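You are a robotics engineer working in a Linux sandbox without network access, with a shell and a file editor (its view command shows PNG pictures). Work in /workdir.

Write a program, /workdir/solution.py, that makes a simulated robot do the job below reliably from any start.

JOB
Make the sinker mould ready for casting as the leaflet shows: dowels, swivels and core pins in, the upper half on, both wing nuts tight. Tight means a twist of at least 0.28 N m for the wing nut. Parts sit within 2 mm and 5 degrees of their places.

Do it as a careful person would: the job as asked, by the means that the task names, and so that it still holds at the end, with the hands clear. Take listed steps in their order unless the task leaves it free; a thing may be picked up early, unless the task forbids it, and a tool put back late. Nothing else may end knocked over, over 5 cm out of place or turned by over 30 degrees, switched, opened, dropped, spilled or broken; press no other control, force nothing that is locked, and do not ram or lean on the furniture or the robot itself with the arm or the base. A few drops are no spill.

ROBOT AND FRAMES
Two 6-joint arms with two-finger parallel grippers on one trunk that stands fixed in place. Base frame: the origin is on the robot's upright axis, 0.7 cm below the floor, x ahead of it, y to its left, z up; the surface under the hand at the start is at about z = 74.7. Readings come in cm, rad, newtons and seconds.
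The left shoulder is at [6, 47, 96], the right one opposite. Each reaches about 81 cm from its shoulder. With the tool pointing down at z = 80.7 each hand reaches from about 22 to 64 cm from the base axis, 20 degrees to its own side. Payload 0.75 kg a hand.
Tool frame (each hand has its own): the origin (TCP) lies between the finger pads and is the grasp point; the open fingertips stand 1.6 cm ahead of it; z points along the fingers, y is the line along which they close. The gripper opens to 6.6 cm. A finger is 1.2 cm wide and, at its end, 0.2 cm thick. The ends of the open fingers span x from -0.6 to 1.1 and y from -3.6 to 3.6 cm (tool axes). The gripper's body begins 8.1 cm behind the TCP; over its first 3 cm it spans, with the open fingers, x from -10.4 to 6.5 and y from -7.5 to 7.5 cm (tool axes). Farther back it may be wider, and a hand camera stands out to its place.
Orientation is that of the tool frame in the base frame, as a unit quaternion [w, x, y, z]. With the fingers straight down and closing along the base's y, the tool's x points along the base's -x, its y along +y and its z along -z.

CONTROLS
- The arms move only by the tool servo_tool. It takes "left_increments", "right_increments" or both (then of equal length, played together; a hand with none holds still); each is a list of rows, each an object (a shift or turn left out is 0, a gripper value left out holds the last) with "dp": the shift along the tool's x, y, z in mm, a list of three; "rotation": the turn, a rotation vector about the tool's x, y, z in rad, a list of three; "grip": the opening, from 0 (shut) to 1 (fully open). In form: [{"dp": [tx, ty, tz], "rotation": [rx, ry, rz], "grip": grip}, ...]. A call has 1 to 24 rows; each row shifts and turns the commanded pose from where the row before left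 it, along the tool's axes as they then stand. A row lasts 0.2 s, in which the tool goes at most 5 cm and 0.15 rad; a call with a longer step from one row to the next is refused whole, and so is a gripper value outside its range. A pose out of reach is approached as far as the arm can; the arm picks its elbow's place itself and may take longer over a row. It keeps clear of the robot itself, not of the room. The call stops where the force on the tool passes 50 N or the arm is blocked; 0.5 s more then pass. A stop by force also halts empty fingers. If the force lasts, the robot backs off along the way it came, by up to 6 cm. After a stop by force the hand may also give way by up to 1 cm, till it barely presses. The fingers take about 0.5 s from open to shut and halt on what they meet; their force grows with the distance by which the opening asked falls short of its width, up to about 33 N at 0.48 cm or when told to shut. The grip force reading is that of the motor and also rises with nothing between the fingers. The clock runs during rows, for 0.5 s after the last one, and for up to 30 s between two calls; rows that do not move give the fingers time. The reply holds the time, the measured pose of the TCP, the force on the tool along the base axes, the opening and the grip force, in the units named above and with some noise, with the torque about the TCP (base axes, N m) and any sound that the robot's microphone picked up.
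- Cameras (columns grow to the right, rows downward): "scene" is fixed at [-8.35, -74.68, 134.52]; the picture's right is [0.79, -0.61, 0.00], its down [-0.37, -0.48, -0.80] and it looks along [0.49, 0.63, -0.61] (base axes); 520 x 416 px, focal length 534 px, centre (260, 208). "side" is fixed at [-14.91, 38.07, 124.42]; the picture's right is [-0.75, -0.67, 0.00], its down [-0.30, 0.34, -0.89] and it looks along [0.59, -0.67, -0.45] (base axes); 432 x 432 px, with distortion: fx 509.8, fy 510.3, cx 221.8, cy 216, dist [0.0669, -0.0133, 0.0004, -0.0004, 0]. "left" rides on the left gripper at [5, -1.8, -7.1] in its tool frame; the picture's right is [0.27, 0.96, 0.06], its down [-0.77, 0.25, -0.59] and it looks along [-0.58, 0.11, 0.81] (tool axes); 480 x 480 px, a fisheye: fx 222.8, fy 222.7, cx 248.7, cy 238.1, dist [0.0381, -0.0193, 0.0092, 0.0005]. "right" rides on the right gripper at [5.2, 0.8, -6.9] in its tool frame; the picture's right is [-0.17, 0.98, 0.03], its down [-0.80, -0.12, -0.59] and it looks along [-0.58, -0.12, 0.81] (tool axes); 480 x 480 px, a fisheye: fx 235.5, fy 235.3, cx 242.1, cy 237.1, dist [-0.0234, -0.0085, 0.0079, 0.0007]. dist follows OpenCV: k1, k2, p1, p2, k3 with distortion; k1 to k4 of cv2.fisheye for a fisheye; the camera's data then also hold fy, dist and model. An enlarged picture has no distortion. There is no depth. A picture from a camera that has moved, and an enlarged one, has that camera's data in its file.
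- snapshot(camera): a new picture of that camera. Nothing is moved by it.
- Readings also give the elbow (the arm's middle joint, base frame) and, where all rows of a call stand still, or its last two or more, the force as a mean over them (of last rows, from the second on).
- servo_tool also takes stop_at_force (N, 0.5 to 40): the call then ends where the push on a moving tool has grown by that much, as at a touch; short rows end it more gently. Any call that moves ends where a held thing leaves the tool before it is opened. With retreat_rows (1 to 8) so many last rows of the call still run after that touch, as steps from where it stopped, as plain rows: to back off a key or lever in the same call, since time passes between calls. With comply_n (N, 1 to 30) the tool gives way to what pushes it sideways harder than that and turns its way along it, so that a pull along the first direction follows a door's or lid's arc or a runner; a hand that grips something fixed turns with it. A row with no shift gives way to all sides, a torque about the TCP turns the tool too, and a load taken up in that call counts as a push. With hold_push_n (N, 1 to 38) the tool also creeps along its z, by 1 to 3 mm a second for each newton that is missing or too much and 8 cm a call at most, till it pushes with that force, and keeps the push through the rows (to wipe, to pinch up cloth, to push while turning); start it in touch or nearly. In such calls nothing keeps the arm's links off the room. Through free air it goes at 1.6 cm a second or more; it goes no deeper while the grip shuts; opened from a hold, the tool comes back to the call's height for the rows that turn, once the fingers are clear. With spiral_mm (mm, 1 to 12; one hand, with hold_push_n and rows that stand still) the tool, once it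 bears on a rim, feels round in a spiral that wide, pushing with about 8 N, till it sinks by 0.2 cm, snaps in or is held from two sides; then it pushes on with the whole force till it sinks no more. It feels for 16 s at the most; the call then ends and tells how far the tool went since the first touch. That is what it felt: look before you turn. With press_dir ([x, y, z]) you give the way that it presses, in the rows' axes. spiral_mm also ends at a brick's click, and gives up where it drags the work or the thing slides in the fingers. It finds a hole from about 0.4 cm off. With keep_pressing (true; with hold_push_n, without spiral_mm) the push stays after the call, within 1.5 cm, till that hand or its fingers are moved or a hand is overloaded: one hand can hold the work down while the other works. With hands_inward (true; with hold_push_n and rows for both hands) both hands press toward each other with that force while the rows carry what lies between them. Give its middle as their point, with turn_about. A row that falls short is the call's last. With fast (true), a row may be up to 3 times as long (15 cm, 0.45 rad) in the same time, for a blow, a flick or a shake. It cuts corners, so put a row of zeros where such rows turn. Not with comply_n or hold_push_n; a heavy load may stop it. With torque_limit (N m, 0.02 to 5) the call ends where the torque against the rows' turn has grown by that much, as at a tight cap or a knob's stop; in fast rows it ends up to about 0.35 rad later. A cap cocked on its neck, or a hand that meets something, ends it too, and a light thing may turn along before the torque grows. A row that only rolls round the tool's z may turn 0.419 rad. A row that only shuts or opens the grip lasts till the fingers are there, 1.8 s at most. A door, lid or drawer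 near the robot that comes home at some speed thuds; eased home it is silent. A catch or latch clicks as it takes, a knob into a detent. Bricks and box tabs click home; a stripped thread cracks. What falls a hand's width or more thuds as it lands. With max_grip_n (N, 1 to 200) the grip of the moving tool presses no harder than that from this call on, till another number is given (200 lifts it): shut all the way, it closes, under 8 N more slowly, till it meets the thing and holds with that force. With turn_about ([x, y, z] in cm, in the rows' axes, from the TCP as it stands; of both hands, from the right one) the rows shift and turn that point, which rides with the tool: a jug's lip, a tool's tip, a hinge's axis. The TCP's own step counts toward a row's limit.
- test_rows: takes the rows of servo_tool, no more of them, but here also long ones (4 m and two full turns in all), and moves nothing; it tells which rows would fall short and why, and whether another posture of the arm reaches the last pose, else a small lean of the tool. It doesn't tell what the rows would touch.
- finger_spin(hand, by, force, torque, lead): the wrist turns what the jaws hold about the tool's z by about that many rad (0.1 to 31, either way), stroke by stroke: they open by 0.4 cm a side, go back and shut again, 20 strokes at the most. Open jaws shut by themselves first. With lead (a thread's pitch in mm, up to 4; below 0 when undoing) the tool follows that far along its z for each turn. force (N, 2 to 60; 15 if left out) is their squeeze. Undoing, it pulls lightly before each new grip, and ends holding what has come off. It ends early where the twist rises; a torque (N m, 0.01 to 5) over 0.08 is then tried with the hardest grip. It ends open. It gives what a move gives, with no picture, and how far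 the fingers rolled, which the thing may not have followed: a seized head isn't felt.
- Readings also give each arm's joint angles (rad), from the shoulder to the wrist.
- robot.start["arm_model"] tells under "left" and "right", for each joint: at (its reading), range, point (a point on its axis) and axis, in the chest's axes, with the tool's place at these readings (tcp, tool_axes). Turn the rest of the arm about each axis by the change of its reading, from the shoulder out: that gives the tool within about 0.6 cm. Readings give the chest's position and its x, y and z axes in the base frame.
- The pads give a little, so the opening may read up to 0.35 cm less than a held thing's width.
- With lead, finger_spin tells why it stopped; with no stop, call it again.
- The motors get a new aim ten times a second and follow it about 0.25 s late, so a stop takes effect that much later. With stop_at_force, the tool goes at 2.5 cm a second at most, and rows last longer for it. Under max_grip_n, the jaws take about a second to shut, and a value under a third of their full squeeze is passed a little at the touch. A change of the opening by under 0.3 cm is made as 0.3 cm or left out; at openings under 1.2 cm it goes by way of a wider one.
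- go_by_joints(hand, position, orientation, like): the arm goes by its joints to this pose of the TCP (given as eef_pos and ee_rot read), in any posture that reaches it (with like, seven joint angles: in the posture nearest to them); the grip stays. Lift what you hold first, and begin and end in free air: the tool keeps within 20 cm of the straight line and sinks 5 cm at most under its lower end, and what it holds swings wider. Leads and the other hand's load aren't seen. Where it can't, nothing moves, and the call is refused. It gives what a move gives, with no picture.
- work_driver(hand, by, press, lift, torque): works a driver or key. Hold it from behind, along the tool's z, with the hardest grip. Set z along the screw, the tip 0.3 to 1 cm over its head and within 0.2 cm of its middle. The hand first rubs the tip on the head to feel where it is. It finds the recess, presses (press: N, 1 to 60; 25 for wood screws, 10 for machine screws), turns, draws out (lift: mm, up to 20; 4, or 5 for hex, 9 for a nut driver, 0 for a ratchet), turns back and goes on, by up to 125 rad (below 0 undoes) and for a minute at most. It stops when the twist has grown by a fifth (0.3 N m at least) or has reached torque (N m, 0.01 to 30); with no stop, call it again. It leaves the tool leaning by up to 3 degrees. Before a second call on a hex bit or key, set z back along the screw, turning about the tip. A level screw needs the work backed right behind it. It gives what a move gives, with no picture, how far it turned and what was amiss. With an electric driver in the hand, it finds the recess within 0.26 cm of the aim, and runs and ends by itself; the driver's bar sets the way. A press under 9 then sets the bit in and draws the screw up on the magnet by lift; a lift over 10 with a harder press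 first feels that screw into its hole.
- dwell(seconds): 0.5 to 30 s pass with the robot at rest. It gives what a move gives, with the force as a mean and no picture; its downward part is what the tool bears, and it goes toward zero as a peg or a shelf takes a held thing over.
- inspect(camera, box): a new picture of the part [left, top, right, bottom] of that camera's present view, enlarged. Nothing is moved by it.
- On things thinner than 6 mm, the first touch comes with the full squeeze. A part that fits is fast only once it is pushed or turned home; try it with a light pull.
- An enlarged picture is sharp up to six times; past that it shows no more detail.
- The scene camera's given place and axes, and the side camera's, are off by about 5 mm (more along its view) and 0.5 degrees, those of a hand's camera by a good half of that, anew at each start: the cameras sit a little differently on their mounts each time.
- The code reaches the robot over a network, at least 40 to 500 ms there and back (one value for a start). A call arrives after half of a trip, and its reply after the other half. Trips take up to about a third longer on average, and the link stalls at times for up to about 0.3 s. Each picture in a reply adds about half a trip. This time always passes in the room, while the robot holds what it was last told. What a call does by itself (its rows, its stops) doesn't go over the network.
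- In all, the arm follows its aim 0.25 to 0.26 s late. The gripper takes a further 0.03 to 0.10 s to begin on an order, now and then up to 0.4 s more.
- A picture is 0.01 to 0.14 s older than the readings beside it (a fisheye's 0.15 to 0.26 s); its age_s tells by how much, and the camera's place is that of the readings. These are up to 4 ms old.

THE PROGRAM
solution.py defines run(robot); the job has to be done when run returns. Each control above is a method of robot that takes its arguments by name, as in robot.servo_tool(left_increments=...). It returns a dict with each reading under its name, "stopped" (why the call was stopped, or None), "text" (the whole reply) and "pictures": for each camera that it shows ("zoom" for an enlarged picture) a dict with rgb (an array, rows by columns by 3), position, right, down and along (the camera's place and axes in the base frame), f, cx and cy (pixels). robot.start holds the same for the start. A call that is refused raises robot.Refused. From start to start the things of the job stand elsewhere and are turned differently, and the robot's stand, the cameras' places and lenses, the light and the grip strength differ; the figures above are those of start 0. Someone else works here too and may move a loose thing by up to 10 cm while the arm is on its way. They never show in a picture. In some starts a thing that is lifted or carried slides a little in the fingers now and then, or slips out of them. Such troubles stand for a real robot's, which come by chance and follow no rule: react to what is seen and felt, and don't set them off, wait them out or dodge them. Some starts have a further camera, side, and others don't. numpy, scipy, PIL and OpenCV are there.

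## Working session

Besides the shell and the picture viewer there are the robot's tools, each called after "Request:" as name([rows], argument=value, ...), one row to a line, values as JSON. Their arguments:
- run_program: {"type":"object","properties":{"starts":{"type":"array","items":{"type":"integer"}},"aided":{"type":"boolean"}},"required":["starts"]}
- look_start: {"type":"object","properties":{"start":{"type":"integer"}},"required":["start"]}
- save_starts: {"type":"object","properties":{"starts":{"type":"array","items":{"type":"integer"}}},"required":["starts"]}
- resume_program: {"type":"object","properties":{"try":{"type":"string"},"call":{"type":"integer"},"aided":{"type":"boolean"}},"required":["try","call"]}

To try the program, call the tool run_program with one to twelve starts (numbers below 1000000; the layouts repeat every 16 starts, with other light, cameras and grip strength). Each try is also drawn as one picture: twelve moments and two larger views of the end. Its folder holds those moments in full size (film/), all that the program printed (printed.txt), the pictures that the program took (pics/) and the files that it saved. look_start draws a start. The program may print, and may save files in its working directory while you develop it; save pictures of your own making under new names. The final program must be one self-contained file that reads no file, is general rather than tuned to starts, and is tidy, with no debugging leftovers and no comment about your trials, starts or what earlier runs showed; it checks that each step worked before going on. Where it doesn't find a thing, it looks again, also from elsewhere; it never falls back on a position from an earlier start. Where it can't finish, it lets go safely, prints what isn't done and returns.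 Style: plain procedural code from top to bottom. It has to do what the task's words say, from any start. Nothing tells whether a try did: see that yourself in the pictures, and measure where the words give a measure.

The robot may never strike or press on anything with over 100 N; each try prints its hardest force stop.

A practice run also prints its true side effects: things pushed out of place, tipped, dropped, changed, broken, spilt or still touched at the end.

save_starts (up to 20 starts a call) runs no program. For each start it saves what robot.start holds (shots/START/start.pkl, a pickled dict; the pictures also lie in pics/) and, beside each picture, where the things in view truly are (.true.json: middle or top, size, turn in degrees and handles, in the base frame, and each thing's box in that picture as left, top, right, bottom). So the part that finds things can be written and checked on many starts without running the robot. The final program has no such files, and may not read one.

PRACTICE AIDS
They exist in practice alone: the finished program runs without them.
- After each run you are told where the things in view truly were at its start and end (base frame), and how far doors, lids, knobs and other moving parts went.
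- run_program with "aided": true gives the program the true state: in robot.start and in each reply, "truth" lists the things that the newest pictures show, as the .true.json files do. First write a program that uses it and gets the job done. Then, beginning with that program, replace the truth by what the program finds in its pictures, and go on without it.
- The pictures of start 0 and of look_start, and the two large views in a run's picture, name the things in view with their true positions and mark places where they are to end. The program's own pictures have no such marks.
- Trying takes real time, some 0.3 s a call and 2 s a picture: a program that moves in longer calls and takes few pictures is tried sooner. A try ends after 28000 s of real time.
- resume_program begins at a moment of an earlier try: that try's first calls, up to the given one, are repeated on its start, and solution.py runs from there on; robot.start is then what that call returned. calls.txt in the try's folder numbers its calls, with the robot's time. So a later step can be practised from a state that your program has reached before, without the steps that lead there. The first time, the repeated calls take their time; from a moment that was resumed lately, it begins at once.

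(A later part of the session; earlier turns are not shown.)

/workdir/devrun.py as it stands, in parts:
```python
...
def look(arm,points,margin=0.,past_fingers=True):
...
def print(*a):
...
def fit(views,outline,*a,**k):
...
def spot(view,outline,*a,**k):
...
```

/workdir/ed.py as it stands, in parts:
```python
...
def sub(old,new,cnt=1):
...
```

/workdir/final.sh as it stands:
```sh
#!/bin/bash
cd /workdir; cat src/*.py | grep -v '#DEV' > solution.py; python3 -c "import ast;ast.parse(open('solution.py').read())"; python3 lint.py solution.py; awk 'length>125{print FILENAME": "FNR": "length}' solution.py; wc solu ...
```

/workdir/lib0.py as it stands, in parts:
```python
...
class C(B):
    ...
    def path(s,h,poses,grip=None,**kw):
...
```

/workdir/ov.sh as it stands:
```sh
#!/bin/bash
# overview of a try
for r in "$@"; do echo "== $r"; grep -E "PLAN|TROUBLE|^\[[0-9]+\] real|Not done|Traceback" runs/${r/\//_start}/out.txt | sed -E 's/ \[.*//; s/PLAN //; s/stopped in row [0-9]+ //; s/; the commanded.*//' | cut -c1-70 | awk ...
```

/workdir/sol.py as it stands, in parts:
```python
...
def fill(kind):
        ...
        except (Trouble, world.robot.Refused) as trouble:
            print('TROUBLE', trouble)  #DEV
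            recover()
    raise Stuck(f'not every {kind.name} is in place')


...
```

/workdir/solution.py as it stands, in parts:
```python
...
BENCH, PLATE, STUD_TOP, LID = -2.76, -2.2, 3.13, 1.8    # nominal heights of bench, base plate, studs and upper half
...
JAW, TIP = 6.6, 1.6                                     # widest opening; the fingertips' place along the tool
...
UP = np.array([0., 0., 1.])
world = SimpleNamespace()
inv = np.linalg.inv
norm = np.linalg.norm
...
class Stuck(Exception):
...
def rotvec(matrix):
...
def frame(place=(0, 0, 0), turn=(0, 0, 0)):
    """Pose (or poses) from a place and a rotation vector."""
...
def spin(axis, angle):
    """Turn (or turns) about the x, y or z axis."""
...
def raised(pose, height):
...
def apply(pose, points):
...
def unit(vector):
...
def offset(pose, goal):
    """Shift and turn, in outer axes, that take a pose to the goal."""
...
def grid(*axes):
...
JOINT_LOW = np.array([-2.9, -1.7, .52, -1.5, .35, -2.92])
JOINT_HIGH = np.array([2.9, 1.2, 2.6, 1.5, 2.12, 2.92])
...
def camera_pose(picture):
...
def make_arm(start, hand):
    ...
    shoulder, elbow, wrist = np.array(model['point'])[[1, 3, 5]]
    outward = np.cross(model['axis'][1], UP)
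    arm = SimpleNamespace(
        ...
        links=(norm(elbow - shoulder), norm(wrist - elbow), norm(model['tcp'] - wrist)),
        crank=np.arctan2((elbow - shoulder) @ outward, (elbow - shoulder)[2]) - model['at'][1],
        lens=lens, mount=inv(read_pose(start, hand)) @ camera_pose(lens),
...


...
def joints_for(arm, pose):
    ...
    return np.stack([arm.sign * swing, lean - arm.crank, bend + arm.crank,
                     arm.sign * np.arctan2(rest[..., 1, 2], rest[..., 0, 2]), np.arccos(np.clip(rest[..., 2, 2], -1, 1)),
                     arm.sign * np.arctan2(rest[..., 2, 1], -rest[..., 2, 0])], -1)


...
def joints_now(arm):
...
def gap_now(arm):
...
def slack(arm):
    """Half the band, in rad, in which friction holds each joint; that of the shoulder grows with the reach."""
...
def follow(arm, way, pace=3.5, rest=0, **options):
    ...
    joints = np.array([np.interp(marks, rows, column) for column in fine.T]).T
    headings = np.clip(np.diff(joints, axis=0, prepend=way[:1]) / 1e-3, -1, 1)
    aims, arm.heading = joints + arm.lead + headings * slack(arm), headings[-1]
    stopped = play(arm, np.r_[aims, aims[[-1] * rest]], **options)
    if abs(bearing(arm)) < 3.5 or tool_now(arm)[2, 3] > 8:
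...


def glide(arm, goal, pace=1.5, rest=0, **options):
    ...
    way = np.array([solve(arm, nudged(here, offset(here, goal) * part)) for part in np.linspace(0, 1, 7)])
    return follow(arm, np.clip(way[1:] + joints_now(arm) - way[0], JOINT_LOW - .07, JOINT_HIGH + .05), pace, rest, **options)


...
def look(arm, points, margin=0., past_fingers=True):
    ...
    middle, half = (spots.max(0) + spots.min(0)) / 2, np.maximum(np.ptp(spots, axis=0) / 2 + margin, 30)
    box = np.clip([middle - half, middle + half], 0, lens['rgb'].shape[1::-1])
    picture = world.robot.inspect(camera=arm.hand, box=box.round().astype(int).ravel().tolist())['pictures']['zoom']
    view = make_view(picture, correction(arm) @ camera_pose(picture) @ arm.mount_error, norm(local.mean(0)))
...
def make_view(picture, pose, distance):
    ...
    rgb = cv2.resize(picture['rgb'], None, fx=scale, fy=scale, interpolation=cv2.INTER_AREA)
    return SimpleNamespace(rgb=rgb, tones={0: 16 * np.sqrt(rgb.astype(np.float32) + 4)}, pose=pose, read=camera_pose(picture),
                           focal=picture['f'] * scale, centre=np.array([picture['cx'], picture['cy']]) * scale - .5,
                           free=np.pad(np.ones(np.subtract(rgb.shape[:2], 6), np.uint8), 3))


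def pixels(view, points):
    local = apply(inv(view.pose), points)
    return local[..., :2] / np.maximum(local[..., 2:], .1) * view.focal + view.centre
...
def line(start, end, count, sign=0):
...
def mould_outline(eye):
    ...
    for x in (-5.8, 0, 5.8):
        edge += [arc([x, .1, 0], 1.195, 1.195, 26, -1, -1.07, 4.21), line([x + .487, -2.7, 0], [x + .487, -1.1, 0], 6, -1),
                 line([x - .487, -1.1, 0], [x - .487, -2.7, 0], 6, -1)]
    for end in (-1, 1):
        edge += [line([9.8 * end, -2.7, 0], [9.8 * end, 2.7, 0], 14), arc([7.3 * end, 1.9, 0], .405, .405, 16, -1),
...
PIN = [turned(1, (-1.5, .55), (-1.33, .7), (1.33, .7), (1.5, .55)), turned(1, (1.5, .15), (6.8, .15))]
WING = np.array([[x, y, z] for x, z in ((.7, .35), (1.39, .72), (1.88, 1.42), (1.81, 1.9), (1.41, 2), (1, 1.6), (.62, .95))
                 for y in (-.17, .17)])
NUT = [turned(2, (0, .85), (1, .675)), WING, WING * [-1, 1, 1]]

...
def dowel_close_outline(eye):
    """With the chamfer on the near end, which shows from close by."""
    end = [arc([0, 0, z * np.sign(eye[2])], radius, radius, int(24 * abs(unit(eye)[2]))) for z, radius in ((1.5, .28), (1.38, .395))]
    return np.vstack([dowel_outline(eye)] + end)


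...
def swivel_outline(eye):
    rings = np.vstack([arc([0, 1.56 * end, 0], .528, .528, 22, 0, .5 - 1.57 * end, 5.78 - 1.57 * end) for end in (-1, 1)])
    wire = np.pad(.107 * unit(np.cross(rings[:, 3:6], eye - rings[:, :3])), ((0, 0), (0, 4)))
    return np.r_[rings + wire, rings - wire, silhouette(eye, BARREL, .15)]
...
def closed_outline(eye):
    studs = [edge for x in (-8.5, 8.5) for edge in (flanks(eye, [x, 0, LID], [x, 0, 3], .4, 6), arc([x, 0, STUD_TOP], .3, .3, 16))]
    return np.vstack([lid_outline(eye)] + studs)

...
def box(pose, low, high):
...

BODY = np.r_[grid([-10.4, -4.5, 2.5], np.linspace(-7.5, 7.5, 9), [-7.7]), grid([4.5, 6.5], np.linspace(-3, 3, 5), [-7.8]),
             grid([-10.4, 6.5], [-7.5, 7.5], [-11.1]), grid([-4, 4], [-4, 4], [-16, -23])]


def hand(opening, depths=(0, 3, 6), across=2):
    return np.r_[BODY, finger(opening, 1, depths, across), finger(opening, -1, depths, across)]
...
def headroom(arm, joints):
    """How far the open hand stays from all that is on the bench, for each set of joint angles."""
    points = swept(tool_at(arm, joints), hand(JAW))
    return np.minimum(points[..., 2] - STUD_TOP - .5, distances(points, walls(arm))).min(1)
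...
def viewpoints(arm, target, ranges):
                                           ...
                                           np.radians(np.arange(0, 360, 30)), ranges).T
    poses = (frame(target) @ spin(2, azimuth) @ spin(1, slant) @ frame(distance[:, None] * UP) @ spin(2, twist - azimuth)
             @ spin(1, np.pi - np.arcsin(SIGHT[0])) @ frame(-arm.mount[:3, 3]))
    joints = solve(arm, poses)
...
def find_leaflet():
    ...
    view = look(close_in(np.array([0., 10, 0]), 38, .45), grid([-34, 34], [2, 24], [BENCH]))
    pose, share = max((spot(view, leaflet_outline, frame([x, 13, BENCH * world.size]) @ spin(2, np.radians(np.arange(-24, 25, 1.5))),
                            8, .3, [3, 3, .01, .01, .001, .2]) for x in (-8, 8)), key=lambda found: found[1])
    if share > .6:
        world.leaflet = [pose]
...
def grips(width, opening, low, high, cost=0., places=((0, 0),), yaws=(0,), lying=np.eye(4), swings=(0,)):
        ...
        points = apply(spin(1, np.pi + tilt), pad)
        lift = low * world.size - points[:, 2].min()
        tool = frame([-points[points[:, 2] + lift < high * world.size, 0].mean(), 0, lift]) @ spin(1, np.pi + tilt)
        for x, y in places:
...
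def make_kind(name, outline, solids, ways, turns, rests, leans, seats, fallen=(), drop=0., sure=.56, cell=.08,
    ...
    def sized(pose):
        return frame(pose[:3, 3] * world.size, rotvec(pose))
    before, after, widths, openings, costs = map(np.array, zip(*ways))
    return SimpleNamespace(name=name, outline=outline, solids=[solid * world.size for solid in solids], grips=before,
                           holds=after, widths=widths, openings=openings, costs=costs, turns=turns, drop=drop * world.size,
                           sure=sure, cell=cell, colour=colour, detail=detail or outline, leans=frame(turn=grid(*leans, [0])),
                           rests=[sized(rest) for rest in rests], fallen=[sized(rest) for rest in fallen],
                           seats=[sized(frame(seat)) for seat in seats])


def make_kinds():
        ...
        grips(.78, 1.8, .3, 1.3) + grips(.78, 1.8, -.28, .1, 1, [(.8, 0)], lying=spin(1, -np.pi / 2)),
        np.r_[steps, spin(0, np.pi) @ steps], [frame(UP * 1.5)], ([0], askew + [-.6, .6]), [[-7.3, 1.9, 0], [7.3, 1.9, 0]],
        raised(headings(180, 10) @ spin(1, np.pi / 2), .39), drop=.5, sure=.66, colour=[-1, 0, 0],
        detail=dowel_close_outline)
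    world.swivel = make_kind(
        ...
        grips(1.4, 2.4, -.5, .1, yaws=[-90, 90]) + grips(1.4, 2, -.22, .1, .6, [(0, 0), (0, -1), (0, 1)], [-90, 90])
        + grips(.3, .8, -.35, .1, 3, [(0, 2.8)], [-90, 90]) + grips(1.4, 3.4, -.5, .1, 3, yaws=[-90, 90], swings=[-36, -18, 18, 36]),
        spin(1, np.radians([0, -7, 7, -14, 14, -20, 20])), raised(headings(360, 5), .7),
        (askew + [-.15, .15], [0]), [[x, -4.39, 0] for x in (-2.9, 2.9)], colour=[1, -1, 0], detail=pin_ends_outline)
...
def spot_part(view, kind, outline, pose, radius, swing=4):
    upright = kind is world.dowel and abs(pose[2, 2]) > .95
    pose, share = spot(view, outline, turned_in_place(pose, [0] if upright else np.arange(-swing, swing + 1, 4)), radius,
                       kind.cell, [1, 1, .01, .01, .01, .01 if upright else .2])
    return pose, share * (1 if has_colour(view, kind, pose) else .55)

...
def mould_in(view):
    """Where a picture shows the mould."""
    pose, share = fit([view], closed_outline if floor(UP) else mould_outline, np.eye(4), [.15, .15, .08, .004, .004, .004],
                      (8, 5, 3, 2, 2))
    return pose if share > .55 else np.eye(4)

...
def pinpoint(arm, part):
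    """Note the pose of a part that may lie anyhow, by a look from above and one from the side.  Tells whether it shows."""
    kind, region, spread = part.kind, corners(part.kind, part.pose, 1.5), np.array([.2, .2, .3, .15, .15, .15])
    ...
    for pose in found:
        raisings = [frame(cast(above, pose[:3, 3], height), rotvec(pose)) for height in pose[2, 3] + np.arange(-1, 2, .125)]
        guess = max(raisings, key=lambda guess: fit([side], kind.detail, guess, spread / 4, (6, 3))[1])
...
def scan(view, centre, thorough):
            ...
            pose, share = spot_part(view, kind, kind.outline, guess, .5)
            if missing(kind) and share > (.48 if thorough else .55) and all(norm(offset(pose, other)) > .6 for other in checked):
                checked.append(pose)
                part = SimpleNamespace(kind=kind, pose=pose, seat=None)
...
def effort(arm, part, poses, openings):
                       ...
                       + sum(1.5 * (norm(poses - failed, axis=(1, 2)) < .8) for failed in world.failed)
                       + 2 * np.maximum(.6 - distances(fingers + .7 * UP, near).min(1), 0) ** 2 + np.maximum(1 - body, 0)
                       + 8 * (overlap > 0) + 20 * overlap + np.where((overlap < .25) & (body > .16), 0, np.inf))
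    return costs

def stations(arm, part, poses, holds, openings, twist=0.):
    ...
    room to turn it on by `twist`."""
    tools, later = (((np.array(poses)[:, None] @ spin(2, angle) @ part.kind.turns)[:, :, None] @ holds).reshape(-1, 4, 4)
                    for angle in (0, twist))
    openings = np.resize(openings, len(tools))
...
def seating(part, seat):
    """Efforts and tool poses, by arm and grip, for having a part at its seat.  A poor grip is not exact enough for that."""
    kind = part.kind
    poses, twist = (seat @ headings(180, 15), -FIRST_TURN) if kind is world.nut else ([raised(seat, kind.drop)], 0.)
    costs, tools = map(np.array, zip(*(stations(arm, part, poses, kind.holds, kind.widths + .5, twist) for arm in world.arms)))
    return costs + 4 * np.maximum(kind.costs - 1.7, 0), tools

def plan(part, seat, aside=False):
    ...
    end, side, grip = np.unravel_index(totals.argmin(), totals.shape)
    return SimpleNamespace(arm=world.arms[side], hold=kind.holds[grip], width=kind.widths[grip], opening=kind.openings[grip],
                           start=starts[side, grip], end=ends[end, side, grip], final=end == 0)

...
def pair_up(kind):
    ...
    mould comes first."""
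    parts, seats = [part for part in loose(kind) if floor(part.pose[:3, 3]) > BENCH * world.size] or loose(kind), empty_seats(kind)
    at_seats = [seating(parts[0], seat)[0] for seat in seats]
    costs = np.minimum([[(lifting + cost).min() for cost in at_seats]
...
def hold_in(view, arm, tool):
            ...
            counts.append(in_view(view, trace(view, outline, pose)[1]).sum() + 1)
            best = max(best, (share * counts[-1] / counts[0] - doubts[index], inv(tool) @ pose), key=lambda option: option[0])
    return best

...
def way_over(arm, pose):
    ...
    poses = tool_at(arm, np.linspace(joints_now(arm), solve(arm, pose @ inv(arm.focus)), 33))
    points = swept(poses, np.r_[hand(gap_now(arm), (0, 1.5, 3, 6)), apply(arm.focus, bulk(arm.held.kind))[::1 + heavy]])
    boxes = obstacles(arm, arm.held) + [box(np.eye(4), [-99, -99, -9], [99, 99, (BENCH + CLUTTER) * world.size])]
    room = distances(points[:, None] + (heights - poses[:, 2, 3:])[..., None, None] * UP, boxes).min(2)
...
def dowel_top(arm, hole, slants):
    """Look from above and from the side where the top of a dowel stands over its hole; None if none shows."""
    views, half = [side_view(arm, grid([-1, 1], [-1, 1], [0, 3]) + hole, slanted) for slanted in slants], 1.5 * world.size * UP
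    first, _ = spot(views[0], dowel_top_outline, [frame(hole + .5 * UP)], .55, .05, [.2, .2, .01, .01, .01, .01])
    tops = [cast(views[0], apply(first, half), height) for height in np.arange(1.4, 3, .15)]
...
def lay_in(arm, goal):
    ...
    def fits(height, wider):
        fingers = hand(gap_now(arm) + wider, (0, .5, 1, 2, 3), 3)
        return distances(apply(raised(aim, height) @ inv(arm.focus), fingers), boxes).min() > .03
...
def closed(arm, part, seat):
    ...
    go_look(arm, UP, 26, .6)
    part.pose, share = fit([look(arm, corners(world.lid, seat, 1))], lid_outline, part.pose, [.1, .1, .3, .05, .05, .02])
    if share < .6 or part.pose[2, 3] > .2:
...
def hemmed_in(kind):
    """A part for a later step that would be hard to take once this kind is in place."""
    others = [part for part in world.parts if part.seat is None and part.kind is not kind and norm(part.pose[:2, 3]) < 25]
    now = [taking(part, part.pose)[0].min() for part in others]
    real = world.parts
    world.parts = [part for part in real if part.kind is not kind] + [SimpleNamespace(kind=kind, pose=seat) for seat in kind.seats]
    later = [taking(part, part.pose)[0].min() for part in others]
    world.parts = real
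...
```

```bash
cd /workdir && cat > tmp/e.py <<'E'
import sys; sys.path.insert(0,'/workdir')
from ed import *
sub('''                     arm.sign * np.arctan2(rest[..., 1, 2], rest[..., 0, 2]), np.arccos(np.clip(rest[..., 2, 2], -1, 1)),
''','''                     arm.sign * np.arctan2(rest[..., 1, 2], rest[..., 0, 2]),
                     np.arccos(np.clip(rest[..., 2, 2], -1, 1)),
''')
sub('''    return follow(arm, np.clip(way[1:] + joints_now(arm) - way[0], JOINT_LOW - .07, JOINT_HIGH + .05), pace, rest, **options)
''','''    way = np.clip(way[1:] + joints_now(arm) - way[0], JOINT_LOW - .07, JOINT_HIGH + .05)
    return follow(arm, way, pace, rest, **options)
''')
sub('''    return SimpleNamespace(rgb=rgb, tones={0: 16 * np.sqrt(rgb.astype(np.float32) + 4)}, pose=pose, read=camera_pose(picture),
''','''    return SimpleNamespace(tones={0: 16 * np.sqrt(rgb.astype(np.float32) + 4)}, pose=pose, read=camera_pose(picture),
                           rgb=rgb,  #DEV
''')
sub('''        edge += [arc([x, .1, 0], 1.195, 1.195, 26, -1, -1.07, 4.21), line([x + .487, -2.7, 0], [x + .487, -1.1, 0], 6, -1),
''','''        edge += [arc([x, .1, 0], 1.195, 1.195, 26, -1, -1.07, 4.21),
                 line([x + .487, -2.7, 0], [x + .487, -1.1, 0], 6, -1),
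''')
sub('''WING = np.array([[x, y, z] for x, z in ((.7, .35), (1.39, .72), (1.88, 1.42), (1.81, 1.9), (1.41, 2), (1, 1.6), (.62, .95))
''','''WING = np.array([[x, y, z]
                 for x, z in ((.7, .35), (1.39, .72), (1.88, 1.42), (1.81, 1.9), (1.41, 2), (1, 1.6), (.62, .95))
''')
sub('''    end = [arc([0, 0, z * np.sign(eye[2])], radius, radius, int(24 * abs(unit(eye)[2]))) for z, radius in ((1.5, .28), (1.38, .395))]
''','''    end = [arc([0, 0, z * np.sign(eye[2])], radius, radius, int(24 * abs(unit(eye)[2])))
           for z, radius in ((1.5, .28), (1.38, .395))]
''')
sub('''5.78 - 1.57 * end) for end in (-1, 1)])''','''5.78 - 1.57 * end)
                       for end in (-1, 1)])''')
sub('''    studs = [edge for x in (-8.5, 8.5) for edge in (flanks(''','''    studs = [edge for x in (-8.5, 8.5)
             for edge in (flanks(''')
sub('''[-7.7]), grid([4.5, 6.5], np.linspace(-3, 3, 5), [-7.8]),
''','''[-7.7]),
             grid([4.5, 6.5], np.linspace(-3, 3, 5), [-7.8]),
''')
sub('''frame(distance[:, None] * UP) @ spin(2, twist - azimuth)
             @ spin(1''','''frame(distance[:, None] * UP)
             @ spin(2, twist - azimuth) @ spin(1''')
sub('''    pose, share = max((spot(view, leaflet_outline, frame([x, 13, BENCH * world.size]) @ spin(2, np.radians(np.arange(-24, 25, 1.5))),
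                            8, .3, [3, 3, .01, .01, .001, .2]) for x in (-8, 8)), key=lambda found: found[1])
''','''    turns = spin(2, np.radians(np.arange(-24, 25, 1.5)))
    pose, share = max((spot(view, leaflet_outline, frame([x, 13, BENCH * world.size]) @ turns, 8, .3,
                            [3, 3, .01, .01, .001, .2]) for x in (-8, 8)), key=lambda found: found[1])
''')
sub('''    return SimpleNamespace(name=name, outline=outline, solids=[solid * world.size for solid in solids], grips=before,
                           holds=after, widths=widths, openings=openings, costs=costs, turns=turns, drop=drop * world.size,
                           sure=sure, cell=cell, colour=colour, detail=detail or outline, leans=frame(turn=grid(*leans, [0])),
                           rests=[sized(rest) for rest in rests], fallen=[sized(rest) for rest in fallen],
                           seats=[sized(frame(seat)) for seat in seats])
''','''    return SimpleNamespace(
        name=name, outline=outline, detail=detail or outline, sure=sure, cell=cell, colour=colour,
        solids=[solid * world.size for solid in solids], turns=turns, leans=frame(turn=grid(*leans, [0])),
        grips=before, holds=after, widths=widths, openings=openings, costs=costs, drop=drop * world.size,
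        rests=[sized(rest) for rest in rests], fallen=[sized(rest) for rest in fallen],
        seats=[sized(frame(seat)) for seat in seats])
''')
sub('''([0], askew + [-.6, .6]), [[-7.3, 1.9, 0], [7.3, 1.9, 0]],
        raised(headings(180, 10) @ spin(1, np.pi / 2), .39), drop=.5, sure=.66, colour=[-1, 0, 0],
        detail=dowel_close_outline)''','''([0], askew + [-.6, .6]),
        [[x, 1.9, 0] for x in (-7.3, 7.3)], raised(headings(180, 10) @ spin(1, np.pi / 2), .39),
        drop=.5, sure=.66, colour=[-1, 0, 0], detail=dowel_close_outline)''')
sub('''[(0, 2.8)], [-90, 90]) + grips(1.4, 3.4''','''[(0, 2.8)], [-90, 90])
        + grips(1.4, 3.4''')
sub('''    pose, share = spot(view, outline, turned_in_place(pose, [0] if upright else np.arange(-swing, swing + 1, 4)), radius,
                       kind.cell, [1, 1, .01, .01, .01, .01 if upright else .2])
''','''    poses = turned_in_place(pose, [0] if upright else np.arange(-swing, swing + 1, 4))
    pose, share = spot(view, outline, poses, radius, kind.cell, [1, 1, .01, .01, .01, .01 if upright else .2])
''')
sub('''    pose, share = fit([view], closed_outline if floor(UP) else mould_outline, np.eye(4), [.15, .15, .08, .004, .004, .004],
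                      (8, 5, 3, 2, 2))
''','''    outline = closed_outline if floor(UP) else mould_outline
    pose, share = fit([view], outline, np.eye(4), [.15, .15, .08, .004, .004, .004], (8, 5, 3, 2, 2))
''')
sub('''"""Note the pose of a part that may lie anyhow, by a look from above and one from the side.  Tells whether it shows."""''',
    '''"""Note the pose of a part that may lie anyhow, looking from above and from the side.  Tells whether it shows."""''')
sub('''rotvec(pose)) for height in pose[2, 3] + np.arange(-1, 2, .125)]''','''rotvec(pose))
                    for height in pose[2, 3] + np.arange(-1, 2, .125)]''')
sub('''            if missing(kind) and share > (.48 if thorough else .55) and all(norm(offset(pose, other)) > .6 for other in checked):
''','''            new = all(norm(offset(pose, other)) > .6 for other in checked)
            if missing(kind) and new and share > (.48 if thorough else .55):
''')
sub('''near).min(1), 0) ** 2 + np.maximum(1 - body, 0)
                       + 8 * (overlap > 0) + 20 * overlap + np.where(''','''near).min(1), 0) ** 2
                       + np.maximum(1 - body, 0) + 8 * (overlap > 0) + 20 * overlap
                       + np.where(''')
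sub('''    tools, later = (((np.array(poses)[:, None] @ spin(2, angle) @ part.kind.turns)[:, :, None] @ holds).reshape(-1, 4, 4)
''','''    poses = np.array(poses)[:, None]
    tools, later = (((poses @ spin(2, angle) @ part.kind.turns)[:, :, None] @ holds).reshape(-1, 4, 4)
''')
sub('''for having a part at its seat.  A poor grip is not exact enough for that."""''','''for having a part at its seat, which takes an exact grip."""''')
sub('''kind.widths + .5, twist) for arm in world.arms)))''','''kind.widths + .5, twist)
                                       for arm in world.arms)))''')
sub('''width=kind.widths[grip], opening=kind.openings[grip],
                           start=starts[side, grip], end=ends[end, side, grip], final=end == 0)''','''width=kind.widths[grip], final=end == 0,
                           opening=kind.openings[grip], start=starts[side, grip], end=ends[end, side, grip])''')
sub('''    parts, seats = [part for part in loose(kind) if floor(part.pose[:3, 3]) > BENCH * world.size] or loose(kind), empty_seats(kind)
''','''    parts = [part for part in loose(kind) if floor(part.pose[:3, 3]) > BENCH * world.size] or loose(kind)
    seats = empty_seats(kind)
''')
sub('''            best = max(best, (share * counts[-1] / counts[0] - doubts[index], inv(tool) @ pose), key=lambda option: option[0])
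''','''            score = share * counts[-1] / counts[0] - doubts[index]
            best = max(best, (score, inv(tool) @ pose), key=lambda option: option[0])
''')
sub('''    views, half = [side_view(arm, grid([-1, 1], [-1, 1], [0, 3]) + hole, slanted) for slanted in slants], 1.5 * world.size * UP
''','''    views = [side_view(arm, grid([-1, 1], [-1, 1], [0, 3]) + hole, slanted) for slanted in slants]
    half = 1.5 * world.size * UP
''')
sub('''    part.pose, share = fit([look(arm, corners(world.lid, seat, 1))], lid_outline,''','''    view = look(arm, corners(world.lid, seat, 1))
    part.pose, share = fit([view], lid_outline,''')
sub('''    others = [part for part in world.parts if part.seat is None and part.kind is not kind and norm(part.pose[:2, 3]) < 25]
    now = [taking(part, part.pose)[0].min() for part in others]
    real = world.parts
    world.parts = [part for part in real if part.kind is not kind] + [SimpleNamespace(kind=kind, pose=seat) for seat in kind.seats]
''','''    real, rest = world.parts, [part for part in world.parts if part.kind is not kind]
    others = [part for part in rest if part.seat is None and norm(part.pose[:2, 3]) < 25]
    now = [taking(part, part.pose)[0].min() for part in others]
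    world.parts = rest + [SimpleNamespace(kind=kind, pose=seat) for seat in kind.seats]
''')
# names that hid functions
sub('''    headings = np.clip(np.diff(joints, axis=0, prepend=way[:1]) / 1e-3, -1, 1)
    aims, arm.heading = joints + arm.lead + headings * slack(arm), headings[-1]
''','''    moving = np.clip(np.diff(joints, axis=0, prepend=way[:1]) / 1e-3, -1, 1)
    aims, arm.heading = joints + arm.lead + moving * slack(arm), moving[-1]
''')
sub('def hand(opening','def gripper(opening'); sub('hand(JAW)','gripper(JAW)'); sub('hand(gap_now(arm) + wider','gripper(gap_now(arm) + wider')
sub('''    points = swept(poses, np.r_[hand(gap_now(arm), (0, 1.5, 3, 6)), apply(arm.focus, bulk(arm.held.kind))[::1 + heavy]])
''','''    load = apply(arm.focus, bulk(arm.held.kind))[::1 + heavy]
    points = swept(poses, np.r_[gripper(gap_now(arm), (0, 1.5, 3, 6)), load])
''')
sub("    outward = np.cross(model['axis'][1], UP)","    ahead = np.cross(model['axis'][1], UP)"); sub("(elbow - shoulder) @ outward,","(elbow - shoulder) @ ahead,")
sub('''    box = np.clip([middle - half, middle + half], 0, lens['rgb'].shape[1::-1])
    picture = world.robot.inspect(camera=arm.hand, box=box.round().astype(int).ravel().tolist())''','''    bounds = np.clip([middle - half, middle + half], 0, lens['rgb'].shape[1::-1])
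    picture = world.robot.inspect(camera=arm.hand, box=bounds.round().astype(int).ravel().tolist())''')
sub('''        lift = low * world.size - points[:, 2].min()
        tool = frame([-points[points[:, 2] + lift < high * world.size, 0].mean(), 0, lift])''','''        rise = low * world.size - points[:, 2].min()
        tool = frame([-points[points[:, 2] + rise < high * world.size, 0].mean(), 0, rise])''')
sub('''            print('TROUBLE', trouble)  #DEV
''','''            print('Mishap:', trouble)
''')
E
python3 tmp/e.py; grep -n "TROUBLE" *.sh *.py | grep -v "^sol"; ./final.sh | grep -v "shadow.* [xyz]$"; awk 'length>120{print FNR": "$0}' solution.py; cat devrun.py | head -60
```

```text
ov.sh:3:for r in "$@"; do echo "== $r"; grep -E "PLAN|TROUBLE|^\[[0-9]+\] real|Not done|Traceback" runs/${r/\//_start}/out.txt | sed -E 's/ \[.*//; s/PLAN //; s/stopped in row [0-9]+ //; s/; the commanded.*//' | cut -c1-70 | awk '{k=$0; sub(/^\[[0-9]+\]/,"",k); if(k==p){c++}else{if(c)printf "(x%d) ",c+1; c=0; printf "%s | ",$0}; p=k}END{if(c)printf "(x%d)",c+1; print ""}' | cut -c1-${W:-2500}; done
unused local jacobian here
unused local follow marks
unused local glide goal
unused local glide here
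unused local leaflet_outline eye
unused local lid_outline eye
unused local spot_mould turns
unused local make_kind sized
unused local turned_in_place pose
unused local obstacles but
shadow reaching grips
unused local loose kind
unused local pair_up lifting
unused local dowel_top arm
unused local dowel_top first
unused ['run']
 1803 11559 86778 solution.py

# ---- development wrapper
import sys as _sys; _sys.path.insert(0,'/workdir')
import dev as _dev, pickle as _pk, time as _time
np.set_printoptions(precision=3,suppress=True,linewidth=200)
cv2.setNumThreads(1)
_look=look
def look(arm,points,margin=0.,past_fingers=True):
    v=_look(arm,points,margin,past_fingers); v.n=world.robot.n; t=world.robot.last.get('truth'); v.truth=t.get('things') if isinstance(t,dict) else t
    world.robot.note(view=v.n,pose=v.pose,size=world.size,hand=arm.hand,tool=tool_now(arm),gap=gap_now(arm),dist=norm(np.mean(points,0)-v.pose[:3,3]),base=arm.base,by=_sys._getframe(1).f_code.co_name,tag=getattr(world,'tag',None))
    return v
def state():
    d={k:v for k,v in world.__dict__.items() if k not in ('robot','reply','kinds','dowel','swivel','pin','lid','nut','parts')}
    d['saved']=[dict(p.__dict__,kind=p.kind.name,seat=None if p.seat is None else [s is p.seat for s in p.kind.seats].index(True)) for p in world.parts]
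    d['arms']=[SimpleNamespace(**dict(a.__dict__,held=None if a.held is None else [p is a.held for p in world.parts].index(True))) for a in world.arms]
    d['n0']=world.robot.n+getattr(world,"n0",0); d['mark']=world.reply['time_s'],world.reply['left_eef_pos'],world.reply['right_eef_pos']
    return d
def checkpoint(name):
    _pk.dump(state(),open(f'ck_{world.robot.n+getattr(world,"n0",0)}_{name}.pkl','wb'))
def true_frame():
    A,B=[inv(a.base) for a in world.arms]
    return frame((A[:3,3]+B[:3,3])/2,UP*np.mean([yaw_of(inv(a.base)) for a in world.arms]))
def truth0():
    import lib0,json,glob
    i=world.layout if hasattr(world,"layout") else lib0.which(world.robot); seen={}
    for f in glob.glob(f'/workdir/shots/{i}/pics/*.true.json'):
        for t in json.load(open(f))['things']: seen[t['name'],tuple(t['centre'])]=t
    W=true_frame(); W[2,3]=min(t['foot_top_z'][0] for t in seen.values())+2.8*world.size
    return [(t['name'],inv(W)@frame(t['centre'],UP*np.radians(t['yaw']))) for t in seen.values()]
_print=print
def print(*a):
    if str(a[0]).startswith(('The mould','Not done')): _print(*a)
    _print(f'[{world.robot.n+getattr(world,"n0",0)}]' if hasattr(world,'robot') else '',*a,file=open('out.txt','a'))
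def restore(robot,run=None):
    import glob
    best=[]
    for f in glob.glob('/workdir/runs/%s*/ck_*.pkl'%(run or '')):
        d=_pk.load(open(f,'rb'))
        if 'mark' in d: best.append((abs(np.subtract(d['mark'][1:],[robot.start['left_eef_pos'],robot.start['right_eef_pos']])).max()+.02*abs(d['mark'][0]-robot.start['time_s']),f,d))
    e,f,d=min(best,key=lambda b:b[0]); assert e<.6,(e,f)
    world.__dict__.update(d,robot=robot,reply=robot.start); world.layout=int(f.split('_start')[1].split('/')[0])%16; print('restored',f,round(e,2))
    make_kinds(); world.parts=[SimpleNamespace(**dict(p,kind=[k for k in world.kinds if k.name==p['kind']][0])) for p in d['saved']]
    for p in world.parts: p.seat=None if p.seat is None else p.kind.seats[p.seat]
    for a in world.arms: a.held=None if a.held is None else world.parts[a.held]
_fit=fit
def fit(views,outline,*a,**k):
    r=_fit(views,outline,*a,**k)
    if _sys._getframe(1).f_code.co_name not in ('spot','<listcomp>'): world.robot.note(fit=views[-1].n,outline=outline.__name__,pose=r[0],share=r[1])
    return r
_spot=spot
def spot(view,outline,*a,**k):
    r=_spot(view,outline,*a,**k); world.robot.note(fit=view.n,outline=outline.__name__,pose=r[0],share=r[1]); return r
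def F(arm): return np.r_[world.reply[arm.hand+'_wrist_force'],world.reply[arm.hand+'_moment']]
def tau(arm):
    J=jacobian(arm,np.eye(4)); J[:3]/=100; R=arm.base[:3,:3]; f=F(arm); return J.T@np.r_[R@f[:3],R@f[3:]]
def rep(arm,t):
    T=tool_now(arm); print(t,'r %.1f z %.2f'%(norm((T[:3,3]-apply(arm.base,arm.shoulder))[:2]),T[2,3]),joints_now(arm),'aim-q',((arm.aim-joints_now(arm))*1000).round(),'tau',tau(arm).round(2),F(arm)[:3],gap_now(arm))
def tru(part,pose,view):
    t=getattr(view,'truth',None)
    if not t: return ''
```

```bash
cd /workdir && sed -i 's/PLAN|TROUBLE/PLAN|TROUBLE|Mishap/' ov.sh && ./final.sh | tail -1 && cp solution.py bak/final_046.py && grep -n "print(" solution.py
```

```text
 1803 11559 86778 solution.py
1776:            print('Mishap:', trouble)
1797:        print('The mould is ready for casting.')
1799:        print('Not done:', trouble)
```

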